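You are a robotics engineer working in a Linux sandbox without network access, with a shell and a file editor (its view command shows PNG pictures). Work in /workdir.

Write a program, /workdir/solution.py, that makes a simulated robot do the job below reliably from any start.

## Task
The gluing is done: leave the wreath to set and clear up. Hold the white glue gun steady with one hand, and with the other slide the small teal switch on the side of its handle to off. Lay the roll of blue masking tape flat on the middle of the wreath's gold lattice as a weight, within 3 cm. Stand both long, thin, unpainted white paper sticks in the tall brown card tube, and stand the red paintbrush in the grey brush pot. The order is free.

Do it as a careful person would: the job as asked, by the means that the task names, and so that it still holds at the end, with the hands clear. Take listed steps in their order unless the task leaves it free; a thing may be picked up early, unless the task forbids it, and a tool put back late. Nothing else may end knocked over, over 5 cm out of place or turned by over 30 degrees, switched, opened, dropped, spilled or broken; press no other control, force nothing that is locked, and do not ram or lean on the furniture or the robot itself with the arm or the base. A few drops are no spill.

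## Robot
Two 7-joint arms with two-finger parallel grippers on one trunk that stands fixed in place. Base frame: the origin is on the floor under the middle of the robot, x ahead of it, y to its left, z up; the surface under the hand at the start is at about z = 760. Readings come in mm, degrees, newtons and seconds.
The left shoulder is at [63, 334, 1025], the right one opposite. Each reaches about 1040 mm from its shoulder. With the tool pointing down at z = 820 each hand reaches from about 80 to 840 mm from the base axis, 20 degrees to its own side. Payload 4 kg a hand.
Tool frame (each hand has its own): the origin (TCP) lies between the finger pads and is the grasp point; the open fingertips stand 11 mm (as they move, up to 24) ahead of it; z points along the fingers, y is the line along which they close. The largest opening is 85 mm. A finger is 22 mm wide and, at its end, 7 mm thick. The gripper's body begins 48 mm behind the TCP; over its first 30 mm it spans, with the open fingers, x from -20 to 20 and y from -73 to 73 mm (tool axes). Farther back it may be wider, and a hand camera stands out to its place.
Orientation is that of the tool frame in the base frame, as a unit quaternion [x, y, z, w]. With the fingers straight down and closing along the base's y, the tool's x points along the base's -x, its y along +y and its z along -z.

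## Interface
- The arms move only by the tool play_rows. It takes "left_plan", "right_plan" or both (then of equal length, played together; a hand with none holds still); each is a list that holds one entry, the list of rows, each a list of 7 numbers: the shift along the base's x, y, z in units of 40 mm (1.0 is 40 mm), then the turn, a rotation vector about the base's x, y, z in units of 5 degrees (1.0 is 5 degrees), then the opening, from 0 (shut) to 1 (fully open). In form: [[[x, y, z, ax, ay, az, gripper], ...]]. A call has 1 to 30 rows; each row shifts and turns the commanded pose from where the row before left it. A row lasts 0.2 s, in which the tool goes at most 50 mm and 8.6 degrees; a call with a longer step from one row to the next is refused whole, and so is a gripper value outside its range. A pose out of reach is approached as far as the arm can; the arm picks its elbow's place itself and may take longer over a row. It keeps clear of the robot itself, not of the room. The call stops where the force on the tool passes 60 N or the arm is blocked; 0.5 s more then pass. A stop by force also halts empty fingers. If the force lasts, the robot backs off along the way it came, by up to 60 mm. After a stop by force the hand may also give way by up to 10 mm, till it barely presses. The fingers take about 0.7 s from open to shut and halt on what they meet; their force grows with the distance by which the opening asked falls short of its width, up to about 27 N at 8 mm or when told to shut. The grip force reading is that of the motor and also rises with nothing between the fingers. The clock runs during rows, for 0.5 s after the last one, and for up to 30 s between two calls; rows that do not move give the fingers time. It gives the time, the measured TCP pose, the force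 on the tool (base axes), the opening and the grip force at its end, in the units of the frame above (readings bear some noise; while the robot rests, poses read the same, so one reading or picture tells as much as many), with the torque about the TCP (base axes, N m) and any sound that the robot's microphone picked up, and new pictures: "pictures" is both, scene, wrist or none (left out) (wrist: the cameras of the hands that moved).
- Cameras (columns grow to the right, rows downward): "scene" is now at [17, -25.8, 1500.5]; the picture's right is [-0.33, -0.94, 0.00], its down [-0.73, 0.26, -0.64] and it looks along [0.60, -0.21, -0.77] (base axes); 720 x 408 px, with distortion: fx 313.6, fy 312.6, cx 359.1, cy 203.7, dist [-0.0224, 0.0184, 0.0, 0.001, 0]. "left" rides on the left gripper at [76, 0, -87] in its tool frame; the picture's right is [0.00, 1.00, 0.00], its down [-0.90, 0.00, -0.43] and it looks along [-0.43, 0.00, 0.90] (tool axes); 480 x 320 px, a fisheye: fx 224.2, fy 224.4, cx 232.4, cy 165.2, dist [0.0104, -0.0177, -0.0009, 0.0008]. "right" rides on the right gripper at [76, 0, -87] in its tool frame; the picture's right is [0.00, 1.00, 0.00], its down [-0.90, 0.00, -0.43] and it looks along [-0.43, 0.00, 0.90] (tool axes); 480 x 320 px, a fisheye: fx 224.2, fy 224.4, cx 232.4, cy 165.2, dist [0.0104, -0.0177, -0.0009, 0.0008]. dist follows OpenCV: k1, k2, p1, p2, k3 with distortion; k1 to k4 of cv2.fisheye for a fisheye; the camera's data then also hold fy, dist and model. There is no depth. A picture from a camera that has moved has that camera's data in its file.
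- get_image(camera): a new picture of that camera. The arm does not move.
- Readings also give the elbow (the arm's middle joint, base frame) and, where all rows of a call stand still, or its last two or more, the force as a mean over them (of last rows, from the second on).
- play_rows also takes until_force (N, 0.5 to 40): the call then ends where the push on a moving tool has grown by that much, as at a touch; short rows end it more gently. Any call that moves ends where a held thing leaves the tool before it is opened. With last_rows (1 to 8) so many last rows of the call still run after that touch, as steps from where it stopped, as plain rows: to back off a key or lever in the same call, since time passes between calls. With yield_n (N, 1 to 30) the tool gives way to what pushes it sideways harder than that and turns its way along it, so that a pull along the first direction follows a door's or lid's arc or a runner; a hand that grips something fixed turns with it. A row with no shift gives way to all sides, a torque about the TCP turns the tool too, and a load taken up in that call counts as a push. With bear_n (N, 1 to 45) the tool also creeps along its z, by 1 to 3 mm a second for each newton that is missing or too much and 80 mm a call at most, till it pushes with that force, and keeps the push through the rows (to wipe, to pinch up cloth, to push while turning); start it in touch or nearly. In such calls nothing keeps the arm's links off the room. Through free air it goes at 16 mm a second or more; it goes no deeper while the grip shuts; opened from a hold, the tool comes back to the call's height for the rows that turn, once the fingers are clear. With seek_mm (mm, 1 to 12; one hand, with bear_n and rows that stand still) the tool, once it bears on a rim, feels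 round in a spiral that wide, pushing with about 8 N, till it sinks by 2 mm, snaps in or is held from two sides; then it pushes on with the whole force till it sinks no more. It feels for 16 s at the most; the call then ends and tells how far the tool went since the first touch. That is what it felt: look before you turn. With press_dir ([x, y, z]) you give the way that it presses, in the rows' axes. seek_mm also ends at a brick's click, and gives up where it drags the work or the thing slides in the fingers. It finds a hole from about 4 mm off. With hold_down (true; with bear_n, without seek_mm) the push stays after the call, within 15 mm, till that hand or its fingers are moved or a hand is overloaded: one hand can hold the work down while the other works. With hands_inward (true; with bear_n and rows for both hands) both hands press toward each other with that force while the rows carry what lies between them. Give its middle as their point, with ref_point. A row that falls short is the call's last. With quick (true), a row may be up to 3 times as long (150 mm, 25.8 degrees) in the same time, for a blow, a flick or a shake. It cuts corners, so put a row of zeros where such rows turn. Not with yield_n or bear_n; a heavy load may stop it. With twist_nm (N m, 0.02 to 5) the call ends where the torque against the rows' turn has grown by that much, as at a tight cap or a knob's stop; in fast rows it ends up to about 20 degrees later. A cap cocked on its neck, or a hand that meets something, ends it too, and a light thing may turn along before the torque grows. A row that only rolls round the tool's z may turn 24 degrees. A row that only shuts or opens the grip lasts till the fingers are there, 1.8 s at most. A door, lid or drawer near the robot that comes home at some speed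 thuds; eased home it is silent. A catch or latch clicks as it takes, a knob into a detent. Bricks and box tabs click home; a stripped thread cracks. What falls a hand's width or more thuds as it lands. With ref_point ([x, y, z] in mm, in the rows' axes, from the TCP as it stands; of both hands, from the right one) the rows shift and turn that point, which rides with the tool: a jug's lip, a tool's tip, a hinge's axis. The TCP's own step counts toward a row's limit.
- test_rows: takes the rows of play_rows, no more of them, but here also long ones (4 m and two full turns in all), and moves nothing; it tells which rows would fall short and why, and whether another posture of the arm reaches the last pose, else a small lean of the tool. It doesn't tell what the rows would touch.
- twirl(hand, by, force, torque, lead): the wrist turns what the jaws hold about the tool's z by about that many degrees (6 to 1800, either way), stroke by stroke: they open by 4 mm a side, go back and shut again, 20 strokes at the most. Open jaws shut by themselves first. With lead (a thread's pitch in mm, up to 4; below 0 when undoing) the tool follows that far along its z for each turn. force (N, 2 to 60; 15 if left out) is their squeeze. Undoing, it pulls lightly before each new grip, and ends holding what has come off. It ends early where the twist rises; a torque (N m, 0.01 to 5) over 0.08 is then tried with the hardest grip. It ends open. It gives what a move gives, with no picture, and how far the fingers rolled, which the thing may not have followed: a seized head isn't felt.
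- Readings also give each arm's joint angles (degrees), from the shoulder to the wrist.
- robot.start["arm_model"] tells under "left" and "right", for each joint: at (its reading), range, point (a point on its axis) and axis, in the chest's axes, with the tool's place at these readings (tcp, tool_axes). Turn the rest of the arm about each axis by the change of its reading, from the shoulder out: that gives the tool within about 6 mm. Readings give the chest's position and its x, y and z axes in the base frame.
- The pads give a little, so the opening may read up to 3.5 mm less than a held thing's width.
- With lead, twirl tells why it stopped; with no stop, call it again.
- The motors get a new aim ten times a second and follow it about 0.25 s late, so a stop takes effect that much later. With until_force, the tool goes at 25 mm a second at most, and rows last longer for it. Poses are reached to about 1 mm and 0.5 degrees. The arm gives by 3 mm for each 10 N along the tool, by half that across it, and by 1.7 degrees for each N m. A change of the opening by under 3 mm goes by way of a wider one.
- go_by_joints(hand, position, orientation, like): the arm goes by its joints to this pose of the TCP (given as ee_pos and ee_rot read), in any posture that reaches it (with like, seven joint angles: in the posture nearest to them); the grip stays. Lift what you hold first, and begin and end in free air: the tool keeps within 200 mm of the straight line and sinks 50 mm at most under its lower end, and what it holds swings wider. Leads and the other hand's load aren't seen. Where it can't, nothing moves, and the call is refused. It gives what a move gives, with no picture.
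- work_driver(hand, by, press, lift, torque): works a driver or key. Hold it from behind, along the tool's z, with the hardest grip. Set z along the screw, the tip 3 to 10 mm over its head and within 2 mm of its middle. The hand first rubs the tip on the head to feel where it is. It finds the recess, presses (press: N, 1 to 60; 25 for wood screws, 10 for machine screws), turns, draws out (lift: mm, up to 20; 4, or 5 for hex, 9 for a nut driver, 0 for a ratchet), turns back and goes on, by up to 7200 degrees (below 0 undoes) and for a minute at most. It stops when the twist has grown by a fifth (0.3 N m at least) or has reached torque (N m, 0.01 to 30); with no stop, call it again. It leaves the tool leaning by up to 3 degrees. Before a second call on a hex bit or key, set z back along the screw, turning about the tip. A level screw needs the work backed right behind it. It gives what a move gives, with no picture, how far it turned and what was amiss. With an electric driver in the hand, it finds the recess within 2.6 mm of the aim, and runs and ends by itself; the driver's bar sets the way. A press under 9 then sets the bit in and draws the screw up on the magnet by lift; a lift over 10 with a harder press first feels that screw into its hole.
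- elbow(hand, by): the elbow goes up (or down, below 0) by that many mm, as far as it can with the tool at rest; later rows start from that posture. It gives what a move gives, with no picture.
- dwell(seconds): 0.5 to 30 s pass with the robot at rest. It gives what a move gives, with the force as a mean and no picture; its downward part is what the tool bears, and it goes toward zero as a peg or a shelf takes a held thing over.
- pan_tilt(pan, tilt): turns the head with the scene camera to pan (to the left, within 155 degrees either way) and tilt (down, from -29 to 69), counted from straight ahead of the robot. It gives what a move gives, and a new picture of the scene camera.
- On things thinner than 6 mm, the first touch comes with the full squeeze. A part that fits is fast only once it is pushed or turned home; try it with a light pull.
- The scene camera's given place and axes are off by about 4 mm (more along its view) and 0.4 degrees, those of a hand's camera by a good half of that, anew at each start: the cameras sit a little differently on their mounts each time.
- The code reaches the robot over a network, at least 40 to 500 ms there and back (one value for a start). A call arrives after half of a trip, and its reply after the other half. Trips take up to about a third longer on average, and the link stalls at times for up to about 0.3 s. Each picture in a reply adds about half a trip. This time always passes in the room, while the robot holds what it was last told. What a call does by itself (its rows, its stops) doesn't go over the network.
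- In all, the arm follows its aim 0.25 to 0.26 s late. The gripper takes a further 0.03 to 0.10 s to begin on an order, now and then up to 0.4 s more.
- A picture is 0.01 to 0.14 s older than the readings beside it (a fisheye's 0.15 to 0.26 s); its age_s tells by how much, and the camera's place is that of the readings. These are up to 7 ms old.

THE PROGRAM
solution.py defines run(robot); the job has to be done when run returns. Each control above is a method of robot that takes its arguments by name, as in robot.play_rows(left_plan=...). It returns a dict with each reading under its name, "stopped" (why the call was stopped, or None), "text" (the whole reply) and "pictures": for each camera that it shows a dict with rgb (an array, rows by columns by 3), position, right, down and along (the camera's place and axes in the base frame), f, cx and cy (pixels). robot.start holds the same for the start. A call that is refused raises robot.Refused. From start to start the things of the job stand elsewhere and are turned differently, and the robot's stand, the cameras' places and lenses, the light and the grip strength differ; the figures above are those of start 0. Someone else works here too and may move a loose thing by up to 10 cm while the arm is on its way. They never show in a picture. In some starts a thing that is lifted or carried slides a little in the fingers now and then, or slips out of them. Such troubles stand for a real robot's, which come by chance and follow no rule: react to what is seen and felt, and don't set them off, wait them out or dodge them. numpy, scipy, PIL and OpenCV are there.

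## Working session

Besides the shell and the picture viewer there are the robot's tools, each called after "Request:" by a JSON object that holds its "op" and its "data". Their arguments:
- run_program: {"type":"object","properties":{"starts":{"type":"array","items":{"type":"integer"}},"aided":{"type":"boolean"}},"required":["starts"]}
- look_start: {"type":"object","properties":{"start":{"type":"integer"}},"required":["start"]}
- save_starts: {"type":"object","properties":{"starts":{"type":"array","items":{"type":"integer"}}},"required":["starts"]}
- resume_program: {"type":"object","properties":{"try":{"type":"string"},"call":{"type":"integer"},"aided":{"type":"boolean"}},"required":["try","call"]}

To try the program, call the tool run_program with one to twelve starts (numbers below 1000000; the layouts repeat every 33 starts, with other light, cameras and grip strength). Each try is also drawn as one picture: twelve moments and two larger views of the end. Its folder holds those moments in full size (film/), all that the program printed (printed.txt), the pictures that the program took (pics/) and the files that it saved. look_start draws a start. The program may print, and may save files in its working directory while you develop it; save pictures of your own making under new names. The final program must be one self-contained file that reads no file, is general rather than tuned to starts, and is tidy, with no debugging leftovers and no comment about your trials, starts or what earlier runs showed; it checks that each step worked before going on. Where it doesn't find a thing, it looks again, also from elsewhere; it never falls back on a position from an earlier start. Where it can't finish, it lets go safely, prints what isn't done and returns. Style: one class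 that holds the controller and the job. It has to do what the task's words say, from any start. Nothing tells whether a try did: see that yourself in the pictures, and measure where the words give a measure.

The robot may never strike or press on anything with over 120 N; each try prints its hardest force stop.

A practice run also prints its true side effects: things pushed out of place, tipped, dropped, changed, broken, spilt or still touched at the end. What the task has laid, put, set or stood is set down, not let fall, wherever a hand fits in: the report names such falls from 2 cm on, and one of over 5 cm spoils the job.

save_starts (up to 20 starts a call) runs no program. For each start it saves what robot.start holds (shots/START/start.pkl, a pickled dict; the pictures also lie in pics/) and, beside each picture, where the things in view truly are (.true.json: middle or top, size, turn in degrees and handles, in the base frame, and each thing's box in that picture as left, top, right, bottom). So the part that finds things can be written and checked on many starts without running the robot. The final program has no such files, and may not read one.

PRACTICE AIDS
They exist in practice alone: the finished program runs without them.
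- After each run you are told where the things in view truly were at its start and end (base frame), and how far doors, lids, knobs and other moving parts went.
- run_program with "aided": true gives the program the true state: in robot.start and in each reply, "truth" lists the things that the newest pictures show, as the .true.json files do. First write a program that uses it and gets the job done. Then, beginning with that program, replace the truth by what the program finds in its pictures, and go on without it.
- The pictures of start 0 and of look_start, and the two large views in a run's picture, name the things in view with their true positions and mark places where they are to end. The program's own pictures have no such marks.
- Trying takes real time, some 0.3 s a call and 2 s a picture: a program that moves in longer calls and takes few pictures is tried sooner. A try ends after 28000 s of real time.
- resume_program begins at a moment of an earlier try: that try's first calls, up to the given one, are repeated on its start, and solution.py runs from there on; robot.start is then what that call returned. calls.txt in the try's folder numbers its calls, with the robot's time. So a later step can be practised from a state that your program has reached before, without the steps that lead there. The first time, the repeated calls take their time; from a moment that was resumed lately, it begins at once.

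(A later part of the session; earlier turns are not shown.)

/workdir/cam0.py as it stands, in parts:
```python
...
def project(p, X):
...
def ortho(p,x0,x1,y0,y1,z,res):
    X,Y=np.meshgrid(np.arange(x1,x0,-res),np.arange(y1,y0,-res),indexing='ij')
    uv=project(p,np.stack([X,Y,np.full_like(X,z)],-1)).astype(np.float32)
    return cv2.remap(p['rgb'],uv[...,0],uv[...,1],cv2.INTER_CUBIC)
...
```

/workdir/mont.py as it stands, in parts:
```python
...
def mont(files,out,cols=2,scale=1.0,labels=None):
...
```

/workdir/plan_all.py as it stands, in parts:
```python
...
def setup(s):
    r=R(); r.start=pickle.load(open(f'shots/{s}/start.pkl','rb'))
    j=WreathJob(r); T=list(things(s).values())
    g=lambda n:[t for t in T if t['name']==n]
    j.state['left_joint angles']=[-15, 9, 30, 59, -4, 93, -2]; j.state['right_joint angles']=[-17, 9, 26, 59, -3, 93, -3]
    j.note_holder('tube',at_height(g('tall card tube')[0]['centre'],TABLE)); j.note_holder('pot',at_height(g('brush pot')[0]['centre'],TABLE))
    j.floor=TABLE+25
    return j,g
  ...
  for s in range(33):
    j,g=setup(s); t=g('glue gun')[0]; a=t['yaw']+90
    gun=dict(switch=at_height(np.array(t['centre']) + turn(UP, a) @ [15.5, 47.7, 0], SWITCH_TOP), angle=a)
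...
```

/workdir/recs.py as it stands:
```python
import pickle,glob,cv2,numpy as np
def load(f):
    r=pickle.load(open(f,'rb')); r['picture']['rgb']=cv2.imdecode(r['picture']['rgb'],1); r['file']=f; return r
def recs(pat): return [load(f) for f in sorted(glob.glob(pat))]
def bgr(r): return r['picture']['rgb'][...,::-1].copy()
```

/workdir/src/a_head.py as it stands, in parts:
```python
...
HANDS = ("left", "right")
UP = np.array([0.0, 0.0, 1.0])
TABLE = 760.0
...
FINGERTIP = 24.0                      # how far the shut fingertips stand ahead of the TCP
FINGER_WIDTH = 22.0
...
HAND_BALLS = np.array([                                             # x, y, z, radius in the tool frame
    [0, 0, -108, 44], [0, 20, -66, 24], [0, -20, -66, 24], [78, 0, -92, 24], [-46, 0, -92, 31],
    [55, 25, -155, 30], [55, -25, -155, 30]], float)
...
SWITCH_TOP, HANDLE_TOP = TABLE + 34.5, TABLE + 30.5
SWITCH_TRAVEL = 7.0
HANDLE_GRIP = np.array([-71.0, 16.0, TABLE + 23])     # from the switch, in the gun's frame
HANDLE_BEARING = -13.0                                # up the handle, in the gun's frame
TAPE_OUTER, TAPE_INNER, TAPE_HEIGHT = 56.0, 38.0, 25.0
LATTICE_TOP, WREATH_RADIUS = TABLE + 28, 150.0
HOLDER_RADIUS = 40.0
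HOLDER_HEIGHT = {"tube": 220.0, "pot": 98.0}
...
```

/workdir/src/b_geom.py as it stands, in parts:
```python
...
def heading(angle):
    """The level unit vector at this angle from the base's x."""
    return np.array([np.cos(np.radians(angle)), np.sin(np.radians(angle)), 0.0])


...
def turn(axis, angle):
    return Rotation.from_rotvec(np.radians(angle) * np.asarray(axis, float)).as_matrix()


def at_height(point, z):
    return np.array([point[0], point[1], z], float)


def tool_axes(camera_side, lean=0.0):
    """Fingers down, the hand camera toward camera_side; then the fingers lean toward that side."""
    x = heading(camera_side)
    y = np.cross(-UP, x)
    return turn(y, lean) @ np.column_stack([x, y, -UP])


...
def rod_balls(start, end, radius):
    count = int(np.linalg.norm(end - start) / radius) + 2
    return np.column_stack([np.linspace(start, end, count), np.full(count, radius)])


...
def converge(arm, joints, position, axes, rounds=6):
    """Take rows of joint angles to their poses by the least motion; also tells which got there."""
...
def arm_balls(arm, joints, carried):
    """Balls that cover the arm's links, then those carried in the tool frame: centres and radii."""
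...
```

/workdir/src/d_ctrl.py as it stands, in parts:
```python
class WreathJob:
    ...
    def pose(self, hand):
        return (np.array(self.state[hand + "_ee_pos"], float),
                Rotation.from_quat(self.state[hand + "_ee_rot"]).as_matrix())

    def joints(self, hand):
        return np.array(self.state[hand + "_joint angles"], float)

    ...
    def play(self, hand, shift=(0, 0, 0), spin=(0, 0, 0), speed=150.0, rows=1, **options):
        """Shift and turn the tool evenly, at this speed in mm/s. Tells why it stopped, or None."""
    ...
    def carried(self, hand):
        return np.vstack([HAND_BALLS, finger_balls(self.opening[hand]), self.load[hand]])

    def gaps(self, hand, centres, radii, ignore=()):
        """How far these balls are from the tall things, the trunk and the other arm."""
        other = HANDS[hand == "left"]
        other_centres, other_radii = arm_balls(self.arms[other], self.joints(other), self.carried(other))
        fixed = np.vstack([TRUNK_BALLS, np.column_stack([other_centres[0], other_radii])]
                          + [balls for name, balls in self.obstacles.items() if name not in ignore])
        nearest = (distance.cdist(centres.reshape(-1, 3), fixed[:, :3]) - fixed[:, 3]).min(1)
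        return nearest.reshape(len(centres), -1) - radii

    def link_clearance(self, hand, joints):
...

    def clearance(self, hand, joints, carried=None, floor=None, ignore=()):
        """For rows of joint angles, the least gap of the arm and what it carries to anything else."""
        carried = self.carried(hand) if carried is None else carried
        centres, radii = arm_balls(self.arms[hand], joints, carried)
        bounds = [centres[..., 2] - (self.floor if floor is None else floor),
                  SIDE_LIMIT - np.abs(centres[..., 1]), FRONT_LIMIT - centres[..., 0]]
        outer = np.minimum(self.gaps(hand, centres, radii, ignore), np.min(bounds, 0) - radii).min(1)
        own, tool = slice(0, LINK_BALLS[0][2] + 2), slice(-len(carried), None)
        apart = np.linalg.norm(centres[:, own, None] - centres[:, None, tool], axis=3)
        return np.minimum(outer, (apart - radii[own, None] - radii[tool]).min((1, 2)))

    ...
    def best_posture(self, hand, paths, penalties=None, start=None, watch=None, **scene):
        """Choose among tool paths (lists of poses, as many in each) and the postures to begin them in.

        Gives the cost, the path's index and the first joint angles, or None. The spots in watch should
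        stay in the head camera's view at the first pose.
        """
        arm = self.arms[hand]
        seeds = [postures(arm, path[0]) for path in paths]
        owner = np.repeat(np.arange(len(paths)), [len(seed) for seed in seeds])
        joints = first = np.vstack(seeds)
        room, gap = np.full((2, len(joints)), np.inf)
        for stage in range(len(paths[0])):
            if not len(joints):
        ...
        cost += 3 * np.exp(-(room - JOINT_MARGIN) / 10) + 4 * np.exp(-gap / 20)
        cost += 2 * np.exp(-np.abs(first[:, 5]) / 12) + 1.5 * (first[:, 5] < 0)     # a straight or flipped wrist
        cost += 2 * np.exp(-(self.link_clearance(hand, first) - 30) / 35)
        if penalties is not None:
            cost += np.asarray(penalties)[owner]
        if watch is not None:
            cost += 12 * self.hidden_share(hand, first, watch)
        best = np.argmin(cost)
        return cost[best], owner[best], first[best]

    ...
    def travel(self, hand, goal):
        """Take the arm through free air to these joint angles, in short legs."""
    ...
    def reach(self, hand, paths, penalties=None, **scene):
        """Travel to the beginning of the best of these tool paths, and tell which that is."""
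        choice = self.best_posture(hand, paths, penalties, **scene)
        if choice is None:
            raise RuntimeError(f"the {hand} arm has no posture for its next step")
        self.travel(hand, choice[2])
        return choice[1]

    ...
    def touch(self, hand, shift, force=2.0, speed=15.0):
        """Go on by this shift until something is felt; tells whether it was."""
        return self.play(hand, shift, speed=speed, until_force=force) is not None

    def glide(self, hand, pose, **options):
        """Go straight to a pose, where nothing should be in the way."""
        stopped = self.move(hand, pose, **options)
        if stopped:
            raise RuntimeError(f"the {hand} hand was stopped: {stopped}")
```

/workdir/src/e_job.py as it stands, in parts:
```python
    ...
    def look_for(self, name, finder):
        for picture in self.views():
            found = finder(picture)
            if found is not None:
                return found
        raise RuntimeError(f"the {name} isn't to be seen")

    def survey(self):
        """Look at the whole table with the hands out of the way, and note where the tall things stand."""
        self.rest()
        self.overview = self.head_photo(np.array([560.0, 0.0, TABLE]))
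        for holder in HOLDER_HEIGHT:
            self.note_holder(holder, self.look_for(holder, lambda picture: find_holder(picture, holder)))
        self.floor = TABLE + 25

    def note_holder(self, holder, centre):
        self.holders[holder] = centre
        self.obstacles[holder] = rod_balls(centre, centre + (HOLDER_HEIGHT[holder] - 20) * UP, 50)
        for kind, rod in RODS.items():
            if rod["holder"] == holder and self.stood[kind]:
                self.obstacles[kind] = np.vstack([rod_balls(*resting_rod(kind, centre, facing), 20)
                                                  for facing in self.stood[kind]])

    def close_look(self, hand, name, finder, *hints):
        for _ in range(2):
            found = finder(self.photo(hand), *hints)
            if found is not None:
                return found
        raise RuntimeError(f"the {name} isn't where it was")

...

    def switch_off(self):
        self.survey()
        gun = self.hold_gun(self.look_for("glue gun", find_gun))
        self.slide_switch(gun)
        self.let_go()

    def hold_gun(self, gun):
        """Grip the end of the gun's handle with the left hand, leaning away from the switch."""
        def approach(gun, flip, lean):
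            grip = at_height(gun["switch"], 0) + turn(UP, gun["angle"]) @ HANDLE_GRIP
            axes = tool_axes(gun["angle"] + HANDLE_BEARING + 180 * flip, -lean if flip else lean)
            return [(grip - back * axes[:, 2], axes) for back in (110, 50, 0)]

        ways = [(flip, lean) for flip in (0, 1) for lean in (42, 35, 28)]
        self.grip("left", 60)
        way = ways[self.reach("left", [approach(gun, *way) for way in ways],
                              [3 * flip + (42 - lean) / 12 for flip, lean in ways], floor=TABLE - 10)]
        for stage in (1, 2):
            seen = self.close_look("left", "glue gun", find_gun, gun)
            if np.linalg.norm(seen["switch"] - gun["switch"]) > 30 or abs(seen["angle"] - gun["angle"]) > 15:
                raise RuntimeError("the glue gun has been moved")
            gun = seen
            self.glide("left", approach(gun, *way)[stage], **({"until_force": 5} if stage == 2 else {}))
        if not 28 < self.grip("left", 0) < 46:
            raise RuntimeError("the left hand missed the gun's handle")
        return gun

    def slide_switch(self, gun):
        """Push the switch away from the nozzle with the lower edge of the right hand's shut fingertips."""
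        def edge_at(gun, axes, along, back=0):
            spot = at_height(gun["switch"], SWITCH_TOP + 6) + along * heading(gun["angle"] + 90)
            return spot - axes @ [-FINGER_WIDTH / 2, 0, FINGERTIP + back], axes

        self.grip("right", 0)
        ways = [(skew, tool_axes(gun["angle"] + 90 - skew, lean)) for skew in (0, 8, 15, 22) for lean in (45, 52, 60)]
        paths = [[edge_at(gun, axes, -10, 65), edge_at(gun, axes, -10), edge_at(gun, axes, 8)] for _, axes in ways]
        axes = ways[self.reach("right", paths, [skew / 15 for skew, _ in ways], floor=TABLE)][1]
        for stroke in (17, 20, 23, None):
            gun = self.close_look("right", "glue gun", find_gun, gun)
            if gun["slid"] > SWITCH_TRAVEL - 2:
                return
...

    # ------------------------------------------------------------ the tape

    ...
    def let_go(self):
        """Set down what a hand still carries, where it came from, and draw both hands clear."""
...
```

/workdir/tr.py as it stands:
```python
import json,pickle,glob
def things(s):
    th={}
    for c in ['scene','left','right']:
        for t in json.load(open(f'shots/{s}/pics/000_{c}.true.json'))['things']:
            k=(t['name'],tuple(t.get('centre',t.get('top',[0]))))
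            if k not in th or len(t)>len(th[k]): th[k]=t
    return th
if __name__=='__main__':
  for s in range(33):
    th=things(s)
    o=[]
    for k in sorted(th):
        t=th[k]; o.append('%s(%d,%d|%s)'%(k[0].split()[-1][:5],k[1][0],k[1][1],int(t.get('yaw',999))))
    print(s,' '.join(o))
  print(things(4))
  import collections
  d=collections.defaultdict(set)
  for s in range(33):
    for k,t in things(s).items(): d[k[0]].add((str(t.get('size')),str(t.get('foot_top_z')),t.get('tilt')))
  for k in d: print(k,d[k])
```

```bash
cd /workdir && cat > plan_gun.py <<'EOF'
from plan_all import *
def approach(gun, flip, lean, back=110):
    grip = at_height(gun["switch"], 0) + turn(UP, gun["angle"]) @ HANDLE_GRIP
    axes = tool_axes(gun["angle"] + HANDLE_BEARING + 180 * flip, -lean if flip else lean)
    return [(grip - back * axes[:, 2], axes) for back in (back, 50, 0)]
def edge_at(gun, axes, along, back=0):
    spot = at_height(gun["switch"], SWITCH_TOP + 6) + along * heading(gun["angle"] + 90)
    return spot - axes @ [-FINGER_WIDTH / 2, 0, FINGERTIP + back], axes
for s in (0,1,2,9,14,16,18,24,21):
    j,g=setup(s); t=g('glue gun')[0]; a=t['yaw']+90
    gun=dict(switch=at_height(np.array(t['centre']) + turn(UP, a) @ [15.5, 47.7, 0], SWITCH_TOP), angle=a)
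    print(s,t['centre'][:2],g('brush pot')[0]['centre'][:2])
    for flip in (0,1):
      for lean in (35,28,20,10,0):
        j.state['left_joint angles']=[-15, 9, 30, 59, -4, 93, -2]
        j.opening['left']=60
        P=approach(gun,flip,lean)
        b=j.best_posture('left',[P],floor=TABLE-10)
        if not b: continue
        q,_=converge(j.arms['left'],b[2][None],P[-1][0],P[-1][1],12)
        j.state['left_joint angles']=q[0]; j.opening['left']=38; j.opening['right']=0
        o=[]
        for skew in (-20,-10,0,10,20):
            for rl in (45,55,65):
                axes=tool_axes(a+90-skew,rl)
                p=[edge_at(gun, axes, -10, 65), edge_at(gun, axes, -10), edge_at(gun, axes, 8)]
                r=j.best_posture('right',[p],floor=TABLE)
                if r:
                    q2,_=converge(j.arms['right'],r[2][None],p[-1][0],p[-1][1],12)
                    c,rad=arm_balls(j.arms['right'],q2,j.carried('right'))
                    o.append('%4.1f/%2d'%(r[0],j.gaps('right',c,rad).min()))
                else: o.append('   -   ')
            o.append('|')
        print('  ',flip,'%2d %4.1f'%(lean,b[0]),' '.join(o))
EOF
python3 plan_gun.py
```

```text
0 [628.0, 236.0] [347.0, 162.0]
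   0 35  5.9    -       -       -    |    -     3.4/43  3.4/53 |  2.6/28  2.1/38  2.7/43 |  3.1/19  2.5/32  2.9/29 |  4.1/11  3.2/22  3.8/16 |
   0 28  4.7    -       -       -    |    -     3.8/32  3.4/46 |  3.2/19  2.6/28  2.7/39 |  3.5/15  3.0/23  3.0/24 |  4.5/ 8  3.8/15  4.5/10 |
   0 20  3.9    -       -       -    |    -     4.2/23  3.4/36 |  3.9/12  3.1/20  2.7/32 |  4.5/ 7  3.5/16  3.5/17 |  5.5/ 3  4.9/ 6  5.4/ 3 |
   0 10  3.3    -       -       -    |    -     5.8/ 7  3.6/23 |    -     5.6/ 0  3.6/14 |    -       -     4.8/ 6 |    -       -       -    |
   0  0  3.0    -       -       -    |    -       -       -    |    -       -       -    |    -       -       -    |    -       -       -    |
   1 35  5.9    -       -       -    |    -     3.4/49  3.4/53 |  2.6/28  2.1/40  2.7/43 |  3.3/16  2.6/28  2.9/29 |  5.0/ 3  3.7/15  3.8/16 |
   1 28  4.9    -       -       -    |    -     3.5/40  3.4/50 |  3.0/21  2.3/32  2.7/39 |  4.0/ 9  2.9/22  3.0/24 |    -     4.1/11  4.5/10 |
   1 20  4.2    -       -       -    |    -     3.8/31  3.4/39 |  3.8/12  2.8/23  2.7/32 |  4.7/ 4  3.5/15  3.5/17 |    -     4.9/ 6  5.7/ 3 |
   1 10  3.9    -       -       -    |    -     4.6/18  3.4/26 |  5.2/ 2  3.6/13  3.0/22 |    -     4.8/ 4  4.5/ 8 |    -       -       -    |
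   1  0  3.8    -       -       -    |    -     6.0/ 5  4.3/14 |    -     5.1/ 2  3.9/11 |    -       -       -    |    -       -       -    |
1 [578.0, 336.0] [398.0, 404.0]
   0  0  4.0    -       -       -    |    -       -       -    |    -       -       -    |    -       -       -    |    -       -       -    |
2 [678.0, 336.0] [442.0, 505.0]
   0 35  4.9    -       -       -    |    -       -       -    |    -       -       -    |    -       -     4.4/29 |    -     3.9/22  4.0/16 |
   0 28  4.2    -       -       -    |    -       -       -    |    -       -       -    |    -       -     4.6/24 |    -     4.4/15  4.6/10 |
   0 20  3.6    -       -       -    |    -       -       -    |    -       -       -    |    -       -     5.1/17 |    -     5.6/ 6  5.6/ 3 |
   0 10  3.1    -       -       -    |    -       -       -    |    -       -       -    |    -       -     6.4/ 6 |    -       -       -    |
   0  0  3.0    -       -       -    |    -       -       -    |    -       -       -    |    -       -       -    |    -       -       -    |
   1 35  5.6    -       -       -    |    -       -       -    |    -       -       -    |    -       -     4.4/29 |    -     4.3/15  4.0/16 |
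   1 28  4.2    -       -       -    |    -       -       -    |    -       -       -    |    -       -     4.6/24 |    -     4.8/11  4.6/10 |
   1 20  3.8    -       -       -    |    -       -       -    |    -       -       -    |    -       -     5.1/17 |    -     5.4/ 6  5.6/ 3 |
   1 10  3.6    -       -       -    |    -       -       -    |    -       -       -    |    -       -     6.1/ 8 |    -       -       -    |
   1  0  3.7    -       -       -    |    -       -       -    |    -       -       -    |    -       -       -    |    -       -       -    |
9 [578.0, 236.0] [377.0, 281.0]
   0 10  3.6    -     5.3/13  4.1/28 |    -     4.3/ 7  2.8/23 |    -     5.5/ 0  3.6/14 |    -       -     4.9/ 6 |    -       -       -    |
   0  0  3.2    -       -     6.4/ 4 |    -       -       -    |    -       -       -    |    -       -       -    |    -       -       -    |
   1  0  4.0    -     5.9/ 8  4.8/16 |    -     4.5/ 5  3.5/14 |    -     5.1/ 2  4.0/11 |    -       -       -    |    -       -       -    |
14 [628.0, 236.0] [440.0, 263.0]
   0 10  3.6    -       -       -    |    -     5.8/ 7  3.6/23 |    -     5.5/ 0  3.6/14 |    -       -     4.8/ 6 |    -       -       -    |
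   0  0  3.1    -       -       -    |    -       -       -    |    -       -       -    |    -       -       -    |    -       -       -    |
   1  0  4.0    -       -       -    |    -     6.0/ 5  4.3/14 |    -     5.1/ 2  3.9/11 |    -       -       -    |    -       -       -    |
16 [628.0, 286.0] [440.0, 331.0]
   0 10  4.9    -       -       -    |    -       -       -    |    -     5.9/ 0  3.8/14 |    -       -     4.8/ 6 |    -       -       -    |
   0  0  3.1    -       -       -    |    -       -       -    |    -       -       -    |    -       -       -    |    -       -       -    |
   1  0  5.5    -       -       -    |    -       -       -    |    -     5.5/ 2  4.1/11 |    -       -       -    |    -       -       -    |
18 [578.0, 236.0] [466.0, 383.0]
   0  0  4.5    -       -     6.6/ 4 |    -       -       -    |    -       -       -    |    -       -       -    |    -       -       -    |
   1  0  4.6    -     6.0/ 8  5.1/16 |    -     4.6/ 5  3.7/14 |    -     5.1/ 2  4.0/11 |    -       -       -    |    -       -       -    |
24 [628.0, 286.0] [432.0, 355.0]
   0 10  4.6    -       -       -    |    -       -       -    |    -     5.9/ 0  3.8/14 |    -       -     4.8/ 6 |    -       -       -    |
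   0  0  3.1    -       -       -    |    -       -       -    |    -       -       -    |    -       -       -    |    -       -       -    |
21 [678.0, 236.0] [461.0, 418.0]
   0 35  5.1    -       -       -    |    -       -       -    |    -     3.8/38  3.2/43 |  3.5/19  2.5/32  2.8/29 |  4.1/11  3.2/22  3.8/16 |
   0 28  4.4    -       -       -    |    -       -       -    |    -     4.2/28  3.2/39 |  4.0/15  3.0/23  3.0/24 |  4.5/ 8  3.7/15  4.4/10 |
   0 20  3.6    -       -       -    |    -       -       -    |    -     4.7/20  3.3/32 |  5.0/ 7  3.5/16  3.5/17 |  5.5/ 3  4.9/ 6  5.4/ 3 |
   0 10  3.1    -       -       -    |    -       -       -    |    -     7.2/ 0  4.1/14 |    -       -     4.8/ 6 |    -       -       -    |
   0  0  3.0    -       -       -    |    -       -       -    |    -       -       -    |    -       -       -    |    -       -       -    |
   1 35  6.2    -       -       -    |    -       -       -    |    -     3.7/40  3.2/43 |  3.7/16  2.7/28  2.8/29 |  5.0/ 3  3.7/15  3.9/16 |
   1 28  4.4    -       -       -    |    -       -       -    |    -     4.0/32  3.2/39 |  4.4/ 9  3.0/22  3.0/24 |    -     4.1/11  4.5/10 |
   1 20  4.0    -       -       -    |    -       -       -    |    -     4.4/23  3.2/32 |  5.2/ 4  3.5/15  3.5/17 |    -     4.7/ 6  5.4/ 3 |
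   1 10  3.8    -       -       -    |    -       -       -    |    -     5.2/13  3.5/22 |    -     4.9/ 4  4.4/ 8 |    -       -       -    |
   1  0  3.8    -       -       -    |    -       -       -    |    -     6.8/ 2  4.5/11 |    -       -       -    |    -       -       -    |
```

```bash
cd /workdir && cat > t1.py <<'EOF'
from recs import *; from cam0 import *; from mont import mont
R=recs('runs/007_start0/rec_00[3-6]_gun.pkl')
ims=[]
for r in R:
    o=ortho(r['picture'],500,740,120,380,790,0.5)[...,::-1].copy()
    for x in range(500,741,20):
        cv2.putText(o,str(x),(0,int((740-x)/0.5)+4),0,0.35,(0,0,255),1)
    for y in range(120,381,20):
        cv2.putText(o,str(y),(int((380-y)/0.5)-10,475),0,0.35,(0,0,255),1)
    ims.append(o)
mont(ims,'v/g.png',2)
EOF
python3 t1.py
```

```text
(no output)
```

View /workdir/v/g.png

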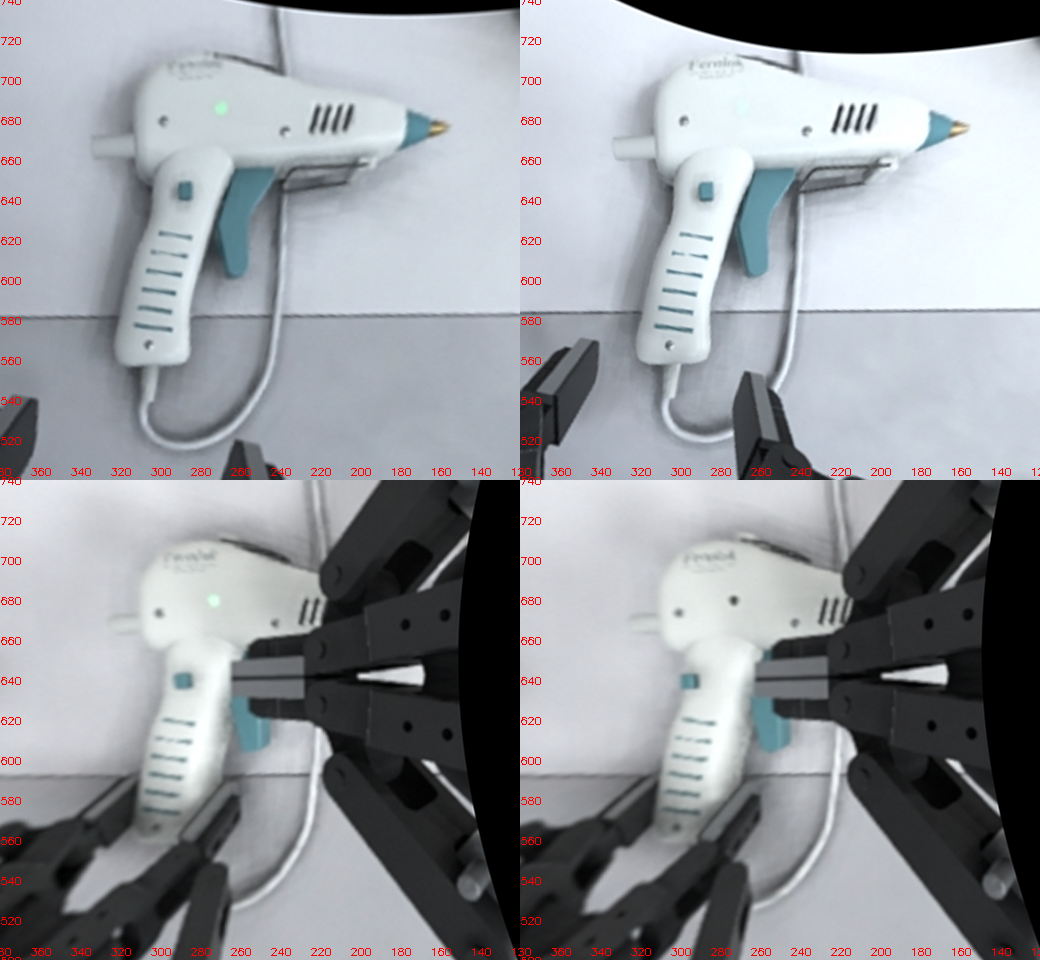

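```bash
cd /workdir && cat > t2.py <<'EOF'
from recs import *; from cam0 import *; from mont import mont
import glob
exec(''.join(open(f).read() for f in sorted(glob.glob('src/[a-b]*_*.py'))))
ims=[]
for f in ['runs/007_start0/rec_025_hover_brush.pkl','runs/007_start0/rec_034_hover_stick.pkl','runs/007_start2/*down_stick.pkl','runs/007_start3/*hover_stick.pkl']:
    r=recs(f)[0]; p=r['picture']; 
    h=min(HANDS,key=lambda h:abs(abs(r['poses'][h][0][1])-620)<3)
    P,A=r['poses'][h]
    c=project(p,P-70*A[:,2]); S=4
    x0,y0=int(c[0]-70),int(c[1]-60); x0=max(x0,0);y0=max(y0,0)
    im=cv2.resize(bgr(r)[y0:y0+120,x0:x0+140],None,fx=S,fy=S,interpolation=cv2.INTER_CUBIC)
    im=(255*(im/255.)**0.6).astype(np.uint8)
    for b in HAND_BALLS:
        X=P+A@b[:3]; u=(project(p,X)-[x0,y0]+0.5)*S; rad=b[3]*p['f']/((X-p['position'])@p['along'])*S
        cv2.circle(im,tuple(u.astype(int)),int(rad),(0,0,255),1)
    ims.append(im)
mont(ims,'v/g.png',2)
EOF
python3 t2.py
```

```text
(no output)
```

View /workdir/v/g.png

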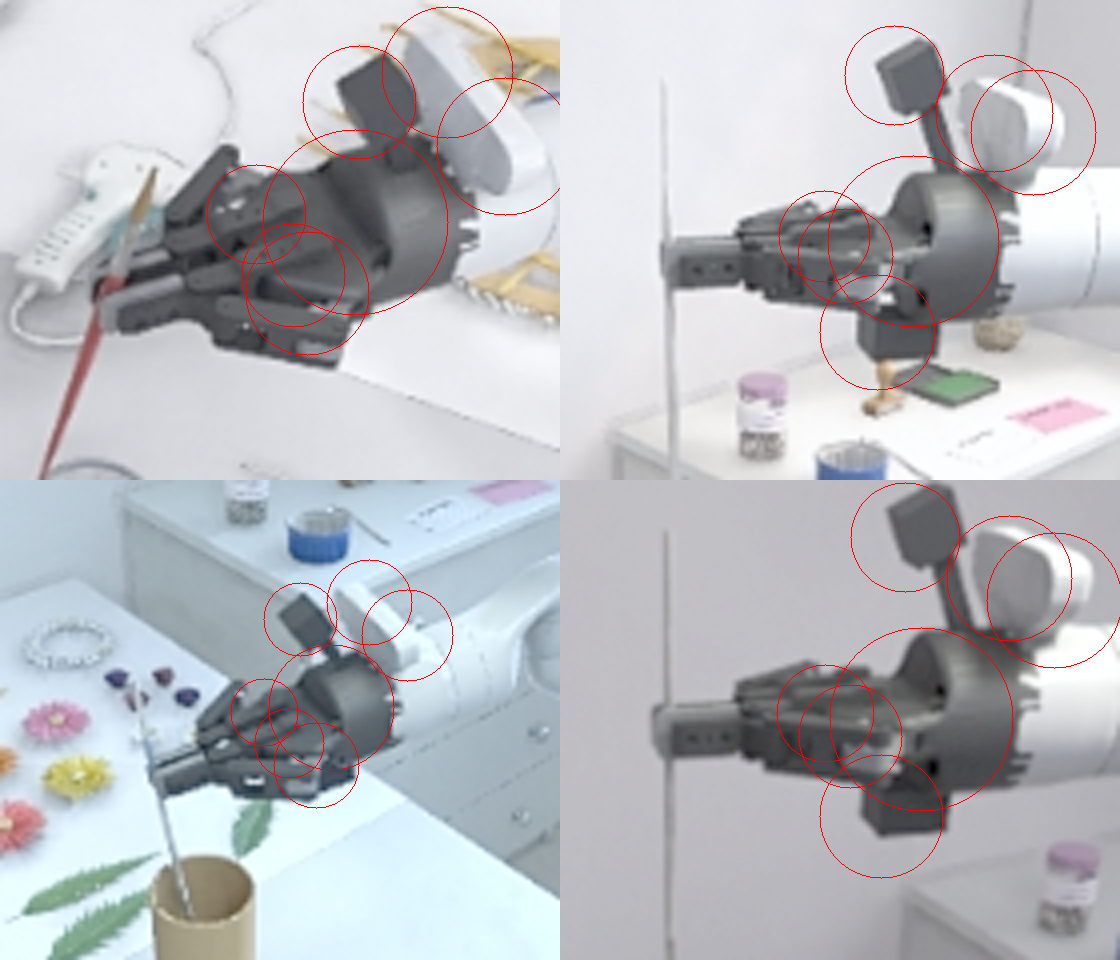

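```bash
cd /workdir && python3 - <<'EOF'
import re
p='src/d_ctrl.py'; s=open(p).read()
s=s.replace('''        nearest = (distance.cdist(centres.reshape(-1, 3), fixed[:, :3]) - fixed[:, 3]).min(1)
        return nearest.reshape(len(centres), -1) - radii
''','''        points = centres.reshape(-1, 3)
        nearest = (distance.cdist(points, fixed[:, :3]) - fixed[:, 3]).min(1)
        for holder, centre in self.holders.items():
            if holder not in ignore:
                beside = np.linalg.norm(points[:, :2] - centre[:2], axis=1) - HOLDER_RADIUS
                above = points[:, 2] - centre[2] - HOLDER_HEIGHT[holder]
                nearest = np.minimum(nearest, np.hypot(np.maximum(beside, 0), np.maximum(above, 0)) - 3)
        return nearest.reshape(len(centres), -1) - radii
''')
open(p,'w').write(s)
p='src/e_job.py'; s=open(p).read()
s=s.replace('''        self.obstacles[holder] = rod_balls(centre, centre + (HOLDER_HEIGHT[holder] - 20) * UP, 50)
''','')
open(p,'w').write(s)
EOF
cat > plan_gun.py <<'EOF'
from plan_all import *
import itertools
def approach(gun, flip, lean, roll, down, back=100):
    up_handle=heading(gun["angle"] + HANDLE_BEARING)
    grip = at_height(gun["switch"], 0) + turn(UP, gun["angle"]) @ HANDLE_GRIP - down*up_handle
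    axes = tool_axes(gun["angle"] + HANDLE_BEARING + 180 * flip, -lean if flip else lean)
    axes = turn(up_handle,-roll)@axes
    return [(grip - back * axes[:, 2], axes) for back in (back, 50, 0)]
def edge_at(gun, axes, along, back=0):
    spot = at_height(gun["switch"], SWITCH_TOP + 6) + along * heading(gun["angle"] + 90)
    return spot - axes @ [-FINGER_WIDTH / 2, 0, FINGERTIP + back], axes
for s in (1,16,18,24,9,14,2):
    j,g=setup(s); t=g('glue gun')[0]; a=t['yaw']+90
    gun=dict(switch=at_height(np.array(t['centre']) + turn(UP, a) @ [15.5, 47.7, 0], SWITCH_TOP), angle=a)
    print(s,t['centre'][:2],g('brush pot')[0]['centre'][:2])
    out=[]
    for flip,lean,roll,down in itertools.product((0,1),(25,20,15,10,5,0,-5),(0,8,15),(0,)):
        j.state['left_joint angles']=[-15, 9, 30, 59, -4, 93, -2]; j.state['right_joint angles']=[-17, 9, 26, 59, -3, 93, -3]
        j.opening['left']=60
        P=approach(gun,flip,lean,roll,down)
        b=j.best_posture('left',[P],floor=TABLE-10)
        if not b: continue
        q,_=converge(j.arms['left'],b[2][None],P[-1][0],P[-1][1],12)
        lg=j.gaps('left',*arm_balls(j.arms['left'],q,j.carried('left'))).min()
        j.state['left_joint angles']=q[0]; j.opening['left']=38; j.opening['right']=0
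        W=[(sk,rl) for sk in (-16,-8,0,8,16,24) for rl in (45,55,62,68)]
        paths=[[edge_at(gun, axes, -10, 65), edge_at(gun, axes, -10), edge_at(gun, axes, 8)] for axes in [tool_axes(a+90-sk,rl) for sk,rl in W]]
        r=j.best_posture('right',paths,floor=TABLE)
        if r:
            p=paths[r[1]]
            q2,_=converge(j.arms['right'],r[2][None],p[-1][0],p[-1][1],12)
            c,rad=arm_balls(j.arms['right'],q2,j.carried('right'))
            rg=j.gaps('right',c,rad).min()
            out.append((roll,-min(lg,rg),flip,lean,down,round(lg),W[r[1]],round(rg),round(b[0]+r[0],1)))
    for roll in (0,8,15):
        for o in sorted(o for o in out if o[0]==roll)[:2]: print('   roll',o[0],'flip,lean,down',o[2:5],'left gap',o[5],'right',o[6],o[7],'cost',o[8])
EOF
python3 plan_gun.py
```

```text
1 [578.0, 336.0] [398.0, 404.0]
   roll 0 flip,lean,down (0, 0, 0) left gap 8 right (-8, 68) 3 cost 9.9
   roll 0 flip,lean,down (1, -5, 0) left gap 1 right (0, 68) 8 cost 9.9
   roll 8 flip,lean,down (0, 0, 0) left gap 12 right (0, 68) 16 cost 7.5
   roll 8 flip,lean,down (0, -5, 0) left gap 20 right (0, 68) 10 cost 8.1
   roll 15 flip,lean,down (0, -5, 0) left gap 24 right (0, 68) 17 cost 7.9
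   roll 15 flip,lean,down (0, 0, 0) left gap 16 right (0, 68) 24 cost 7.7
16 [628.0, 286.0] [440.0, 331.0]
   roll 0 flip,lean,down (0, 5, 0) left gap 12 right (0, 68) 9 cost 7.7
   roll 0 flip,lean,down (1, -5, 0) left gap 12 right (0, 68) 8 cost 8.4
   roll 8 flip,lean,down (0, 5, 0) left gap 18 right (0, 68) 25 cost 7.0
   roll 8 flip,lean,down (0, 0, 0) left gap 26 right (0, 68) 16 cost 7.2
   roll 15 flip,lean,down (0, 5, 0) left gap 25 right (0, 62) 26 cost 7.2
   roll 15 flip,lean,down (0, 0, 0) left gap 32 right (0, 68) 24 cost 7.5
18 [578.0, 236.0] [466.0, 383.0]
   roll 0 flip,lean,down (1, -5, 0) left gap 12 right (-8, 68) 9 cost 8.2
   roll 0 flip,lean,down (1, 0, 0) left gap 9 right (-8, 68) 16 cost 7.9
   roll 8 flip,lean,down (1, -5, 0) left gap 1 right (-8, 68) 13 cost 9.2
24 [628.0, 286.0] [432.0, 355.0]
   roll 0 flip,lean,down (0, 5, 0) left gap 15 right (0, 68) 9 cost 7.7
   roll 0 flip,lean,down (1, -5, 0) left gap 12 right (0, 68) 8 cost 8.4
   roll 8 flip,lean,down (0, 5, 0) left gap 18 right (0, 68) 25 cost 7.1
   roll 8 flip,lean,down (0, 0, 0) left gap 27 right (0, 68) 16 cost 7.3
   roll 15 flip,lean,down (0, 0, 0) left gap 30 right (0, 68) 24 cost 7.5
   roll 15 flip,lean,down (0, 5, 0) left gap 22 right (0, 62) 26 cost 7.2
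9 [578.0, 236.0] [377.0, 281.0]
   roll 0 flip,lean,down (0, 5, 0) left gap 24 right (-16, 68) 21 cost 6.6
   roll 0 flip,lean,down (0, 10, 0) left gap 16 right (-8, 68) 27 cost 6.6
   roll 8 flip,lean,down (0, 5, 0) left gap 30 right (-8, 68) 27 cost 6.9
   roll 8 flip,lean,down (0, 10, 0) left gap 23 right (-8, 62) 27 cost 6.6
   roll 15 flip,lean,down (0, 10, 0) left gap 29 right (-8, 62) 34 cost 6.8
   roll 15 flip,lean,down (0, 5, 0) left gap 36 right (-8, 62) 27 cost 6.9
14 [628.0, 236.0] [440.0, 263.0]
   roll 0 flip,lean,down (0, 5, 0) left gap 19 right (-8, 68) 15 cost 7.1
   roll 0 flip,lean,down (0, 10, 0) left gap 13 right (0, 68) 20 cost 6.5
   roll 8 flip,lean,down (0, 5, 0) left gap 27 right (0, 68) 25 cost 6.8
   roll 8 flip,lean,down (0, 10, 0) left gap 21 right (0, 62) 22 cost 6.8
   roll 15 flip,lean,down (0, 10, 0) left gap 29 right (0, 62) 30 cost 6.9
   roll 15 flip,lean,down (0, 5, 0) left gap 35 right (0, 62) 26 cost 7.0
2 [678.0, 336.0] [442.0, 505.0]
   roll 0 flip,lean,down (0, 25, 0) left gap 61 right (16, 62) 14 cost 8.3
   roll 0 flip,lean,down (1, 25, 0) left gap 34 right (16, 62) 14 cost 8.3
   roll 8 flip,lean,down (0, 25, 0) left gap 56 right (16, 68) 14 cost 8.4
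   roll 8 flip,lean,down (1, 25, 0) left gap 27 right (16, 68) 14 cost 8.5
   roll 15 flip,lean,down (0, 25, 0) left gap 53 right (16, 68) 18 cost 8.6
   roll 15 flip,lean,down (1, 25, 0) left gap 21 right (16, 68) 18 cost 8.7
```

```bash
cd /workdir && python3 - <<'EOF'
p='src/d_ctrl.py'; s=open(p).read()
s=s.replace('''    def gaps(self, hand, centres, radii, ignore=()):
        """How far these balls are from the tall things, the trunk and the other arm."""
        other = HANDS[hand == "left"]
        other_centres, other_radii = arm_balls(self.arms[other], self.joints(other), self.carried(other))
''','''    def gaps(self, hand, centres, radii, ignore=(), other_joints=None):
        """How far these balls are from the tall things, the trunk and the other arm."""
        other = HANDS[hand == "left"]
        other_joints = self.joints(other) if other_joints is None else other_joints
        other_centres, other_radii = arm_balls(self.arms[other], other_joints, self.carried(other))
''')
s=s.replace('''    def clearance(self, hand, joints, carried=None, floor=None, ignore=()):''','''    def clearance(self, hand, joints, carried=None, floor=None, **scene):''')
s=s.replace('''self.gaps(hand, centres, radii, ignore), np.min''','''self.gaps(hand, centres, radii, **scene), np.min''')
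s=s.replace('''        Gives the cost, the path's index and the first joint angles, or None. The spots in watch should
        stay in the head camera's view at the first pose.''','''        Gives the cost, the path's index and the first and last joint angles, or None. The spots in watch
        should stay in the head camera's view at the first pose.''')
s=s.replace('''return cost[best], owner[best], first[best]''','''return cost[best], owner[best], first[best], joints[best]''')
open(p,'w').write(s)

p='src/bb_shapes.py'; s=open(p).read()
s='''

def on_gun(gun, spot):
    """A spot given in the gun's frame: from the switch toward the barrel, away from the nozzle, and its z."""
    return at_height(gun["switch"], 0) + turn(UP, gun["angle"]) @ spot


def handle_path(gun, flip, lean, roll):
    """The way to a grip on the end of the gun's handle, leaning and rolled away from the other hand."""
    up_handle = gun["angle"] + HANDLE_BEARING
    axes = turn(heading(up_handle), -roll) @ tool_axes(up_handle + 180 * flip, -lean if flip else lean)
    return [(on_gun(gun, HANDLE_GRIP) - back * axes[:, 2], axes) for back in (110, 50, 0)]


def switch_path(gun, skew, lean):
    """The way of the shut fingertips' lower edge to just above the handle, and on over the switch."""
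    axes = tool_axes(gun["angle"] + 90 - skew, lean)
    return [(on_gun(gun, [0, along, SWITCH_TOP + 6]) - axes @ [-FINGER_WIDTH / 2, 0, FINGERTIP + back], axes)
            for along, back in ((-10, 65), (-10, 0), (8, 0))]
'''+s
open(p,'w').write(s)

p='src/a_head.py'; s=open(p).read()
s=s.replace('''HANDLE_BEARING = -13.0                                # up the handle, in the gun's frame
''','''HANDLE_BEARING = -13.0                                # up the handle, in the gun's frame
NOZZLE = np.array([[32.0, -98.0, TABLE + 19], [31.0, -122.0, TABLE + 19]])
''')
open(p,'w').write(s)

p='src/e_job.py'; s=open(p).read()
a=s.index('    def switch_off(self):'); b=s.index('    # ------------------------------------------------------------ the tape')
s=s[:a]+'''    def switch_off(self):
        self.survey()
        gun = self.look_for("glue gun", find_gun)
        self.obstacles["nozzle"] = rod_balls(*(on_gun(gun, spot) for spot in NOZZLE), 9)
        self.grip("left", 60)
        self.grip("right", 0)
        self.slide_switch(self.hold_gun(gun))
        self.let_go()

    def plan_switch(self, gun, **scene):
        """The right hand's best way to the switch: its cost, its skew and lean, and the posture for it."""
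        ways = [(skew, lean) for skew in (-16, -8, 0, 8, 15, 22) for lean in (45, 52, 60, 66)]
        choice = self.best_posture("right", [switch_path(gun, *way) for way in ways],
                                   [abs(skew) / 15 + lean / 30 for skew, lean in ways], floor=TABLE, **scene)
        return choice and (choice[0], ways[choice[1]], choice[2])

    def hold_gun(self, gun):
        """Grip the end of the gun's handle with the left hand, in the way that leaves the right most room."""
        plans = []
        for lean, roll in ((35, 0), (28, 0), (20, 0), (12, 0), (5, 0), (0, 0), (12, 8), (5, 8), (0, 8), (0, 14)):
            for flip in (0, 1):
                hold = self.best_posture("left", [handle_path(gun, flip, lean, roll)], floor=TABLE - 10)
                slide = hold and self.plan_switch(gun, other_joints=hold[3])
                if slide:
                    plans.append((hold[0] + slide[0] + flip + roll / 10 - lean / 12, (flip, lean, roll)))
        if not plans:
            raise RuntimeError("the hands have no room at the glue gun")
        way = min(plans)[1]
        self.reach("left", [handle_path(gun, *way)], floor=TABLE - 10)
        for stage in (1, 2):
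            seen = self.close_look("left", "glue gun", find_gun, gun)
            if np.linalg.norm(seen["switch"] - gun["switch"]) > 30 or abs(seen["angle"] - gun["angle"]) > 15:
                raise RuntimeError("the glue gun has been moved")
            gun = seen
            self.glide("left", handle_path(gun, *way)[stage], **({"until_force": 5} if stage == 2 else {}))
        if not 28 < self.grip("left", 0) < 46:
            raise RuntimeError("the left hand missed the gun's handle")
        return gun

    def slide_switch(self, gun):
        """Push the switch away from the nozzle with the lower edge of the right hand's shut fingertips."""
        plan = self.plan_switch(gun)
        if not plan:
            raise RuntimeError("the right hand has no room at the switch")
        _, way, posture = plan
        self.travel("right", posture)
        for stroke in (17, 20, 23, None):
            gun = self.close_look("right", "glue gun", find_gun, gun)
            if gun["slid"] > SWITCH_TRAVEL - 2:
                return
            if stroke is None:
                raise RuntimeError("the switch doesn't go to off")
            clear, over_handle, _ = switch_path(gun, *way)
            self.glide("right", over_handle, speed=80)
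            if self.touch("right", [0, 0, -16], speed=8):
                self.play("right", 1.3 * UP)
                self.touch("right", stroke * heading(gun["angle"] + 90), force=5, speed=10)
            self.play("right", -4 * heading(gun["angle"] + 90) + 5 * UP)
            self.glide("right", clear)

'''+s[b:]
open(p,'w').write(s)
EOF
cat > plan_gun.py <<'EOF'
from plan_all import *
for s in range(33):
    j,g=setup(s); t=g('glue gun')[0]; a=t['yaw']+90
    gun=dict(switch=at_height(np.array(t['centre']) + turn(UP, a) @ [15.5, 47.7, 0], SWITCH_TOP), angle=a)
    j.obstacles["nozzle"] = rod_balls(*(on_gun(gun, spot) for spot in NOZZLE), 9)
    j.opening={'left':60,'right':0}
    t0=time.time(); plans=[]
    for lean, roll in ((35, 0), (28, 0), (20, 0), (12, 0), (5, 0), (0, 0), (12, 8), (5, 8), (0, 8), (0, 14)):
        for flip in (0, 1):
            hold = j.best_posture("left", [handle_path(gun, flip, lean, roll)], floor=TABLE - 10)
            slide = hold and j.plan_switch(gun, other_joints=hold[3])
            if slide:
                plans.append((hold[0] + slide[0] + flip + roll / 10 - lean / 12, (flip, lean, roll),slide[1],hold,slide))
    if not plans: print(s,'NONE'); continue
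    p=min(plans,key=lambda p:p[0])
    lg=j.gaps('left',*arm_balls(j.arms['left'],p[3][3],j.carried('left'))).min()
    P=switch_path(gun,*p[2])[-1]; q2,_=converge(j.arms['right'],p[4][2][None],P[0],P[1],12)
    rg=j.gaps('right',*arm_balls(j.arms['right'],q2,j.carried('right')),other_joints=p[3][3],ignore=['nozzle']).min()
    print(s,len(plans),'%.1f'%p[0],p[1],p[2],'gaps %.0f %.0f'%(lg,rg),'%.1fs'%(time.time()-t0),np.round(p[3][2]).astype(int),np.round(p[4][2]).astype(int))
EOF
python3 plan_gun.py
```

```text
0 19 6.8 (0, 28, 0) (0, 52) gaps 112 25 2.4s [-52  60 -90 125  92  60 -68] [ 17  68 -25  52 -35  45  90]
1 3 11.4 (0, 0, 8) (0, 66) gaps 12 12 0.6s [ -6  33  14  92 -17  61  39] [ 36  70   7  59 -94  55 122]
2 12 8.7 (0, 35, 0) (15, 60) gaps 52 24 1.5s [-68  64 -85 122  98  47 -53] [ 43  71  23  51 -99  47 102]
3 19 7.0 (0, 28, 0) (0, 52) gaps 56 25 2.3s [-52  60 -90 125  92  60 -68] [ 18  68 -25  52 -35  45  90]
4 17 7.8 (0, 20, 0) (0, 52) gaps 93 17 2.3s [-25  20 -20 123   1  19  18] [ 22  65 -26  59 -37  37  89]
5 19 7.5 (0, 28, 0) (0, 52) gaps 84 25 1.9s [-61  61 -89 124  90  56 -58] [ 28  69  -9  44 -50  51  89]
6 19 6.8 (0, 28, 0) (0, 52) gaps 112 25 2.1s [-52  60 -90 125  92  60 -68] [ 18  68 -25  52 -35  45  90]
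7 16 7.8 (0, 20, 0) (0, 60) gaps 21 26 1.8s [  6  23  18 116 -33  27  50] [ 25  71  -9  50 -65  50 106]
8 14 8.4 (0, 20, 0) (8, 60) gaps 14 18 1.2s [ -2  24  18 114 -36  30  58] [ 37  68   7  55 -87  45 108]
9 13 8.6 (0, 12, 0) (0, 60) gaps 14 12 1.7s [ 17  22  19 114 -17  34  26] [ 22  62  -9  71 -75  47 122]
10 18 7.9 (0, 28, 0) (0, 52) gaps 47 25 2.0s [-74  59 -92 130  87  52 -51] [ 33  67  -9  49 -52  44  89]
11 17 7.8 (0, 20, 0) (0, 52) gaps 42 17 2.5s [-16  19 -21 124  10  19   1] [ 17  62 -26  66 -41  37  96]
12 19 7.5 (0, 28, 0) (0, 52) gaps 83 25 2.2s [-61  61 -89 124  90  56 -58] [ 28  69  -9  43 -50  51  89]
13 19 8.0 (0, 28, 0) (8, 60) gaps 72 26 1.6s [-68  61 -89 122  86  53 -47] [ 37  68   7  55 -87  45 108]
14 14 8.4 (0, 12, 0) (0, 60) gaps 11 12 1.5s [ 13  27  16 105 -16  38  24] [ 14  70 -25  57 -51  44 106]
15 19 6.8 (0, 35, 0) (8, 52) gaps 60 31 1.8s [-52  63 -86 125 105  57 -73] [ 23  67  -9  50 -52  45  91]
16 10 9.3 (0, 12, 8) (0, 60) gaps 9 23 1.2s [ -2  30  15 101 -28  46  45] [ 25  71  -9  50 -65  50 106]
17 16 7.9 (0, 20, 0) (0, 52) gaps 25 17 2.2s [-25  20 -20 123   1  19  18] [ 22  65 -26  59 -37  37  89]
18 3 11.1 (1, 5, 0) (0, 60) gaps 7 12 0.7s [  44   38   64  105  -43   59 -131] [ 22  62  -9  71 -75  47 122]
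19 17 8.3 (0, 20, 0) (0, 60) gaps 8 26 2.0s [  6  23  18 116 -33  27  50] [ 25  71  -9  50 -65  50 106]
20 17 7.4 (0, 28, 0) (8, 52) gaps 35 22 1.6s [-47  52 -75 116  85  45 -60] [ 23  67  -9  50 -52  45  91]
21 19 6.9 (0, 35, 0) (8, 52) gaps 48 31 1.9s [-52  63 -86 125 105  57 -73] [ 23  67  -9  50 -52  45  91]
22 17 8.4 (0, 20, 0) (8, 60) gaps 19 18 1.5s [ -2  24  18 114 -36  30  59] [ 37  68   7  55 -87  45 108]
23 19 7.5 (0, 28, 0) (0, 52) gaps 63 25 2.1s [-61  61 -89 124  90  56 -58] [ 33  69   7  44 -66  56  94]
24 9 9.3 (0, 12, 8) (0, 60) gaps 7 23 1.2s [ -2  30  15 101 -28  46  45] [ 25  71  -9  50 -65  50 106]
25 17 7.9 (0, 20, 0) (0, 52) gaps 57 17 2.3s [-25  20 -20 123   1  19  18] [ 29  63  -9  59 -57  43  98]
26 16 7.9 (0, 20, 0) (0, 52) gaps 27 17 2.2s [-25  20 -20 123   1  19  18] [ 22  65 -26  59 -37  37  89]
27 19 7.0 (0, 28, 0) (0, 52) gaps 73 25 2.2s [-52  60 -90 125  92  60 -68] [ 17  68 -25  52 -35  45  90]
28 19 7.9 (0, 28, 0) (8, 60) gaps 91 26 1.9s [-68  61 -89 122  86  53 -47] [ 37  68   7  55 -87  45 108]
29 19 7.6 (0, 28, 0) (0, 52) gaps 47 25 2.4s [-61  61 -89 124  90  56 -58] [ 38  70  23  44 -80  62  96]
30 19 7.5 (0, 28, 0) (0, 52) gaps 60 25 2.2s [-61  61 -89 124  90  56 -58] [ 28  69  -9  44 -50  51  89]
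31 12 8.5 (0, 20, 0) (0, 60) gaps 7 26 1.4s [  6  23  18 116 -34  27  50] [ 25  71  -9  50 -65  50 106]
32 17 7.8 (0, 20, 0) (0, 52) gaps 77 17 2.3s [-25  20 -20 123   1  19  18] [ 22  65 -26  59 -37  37  89]
```

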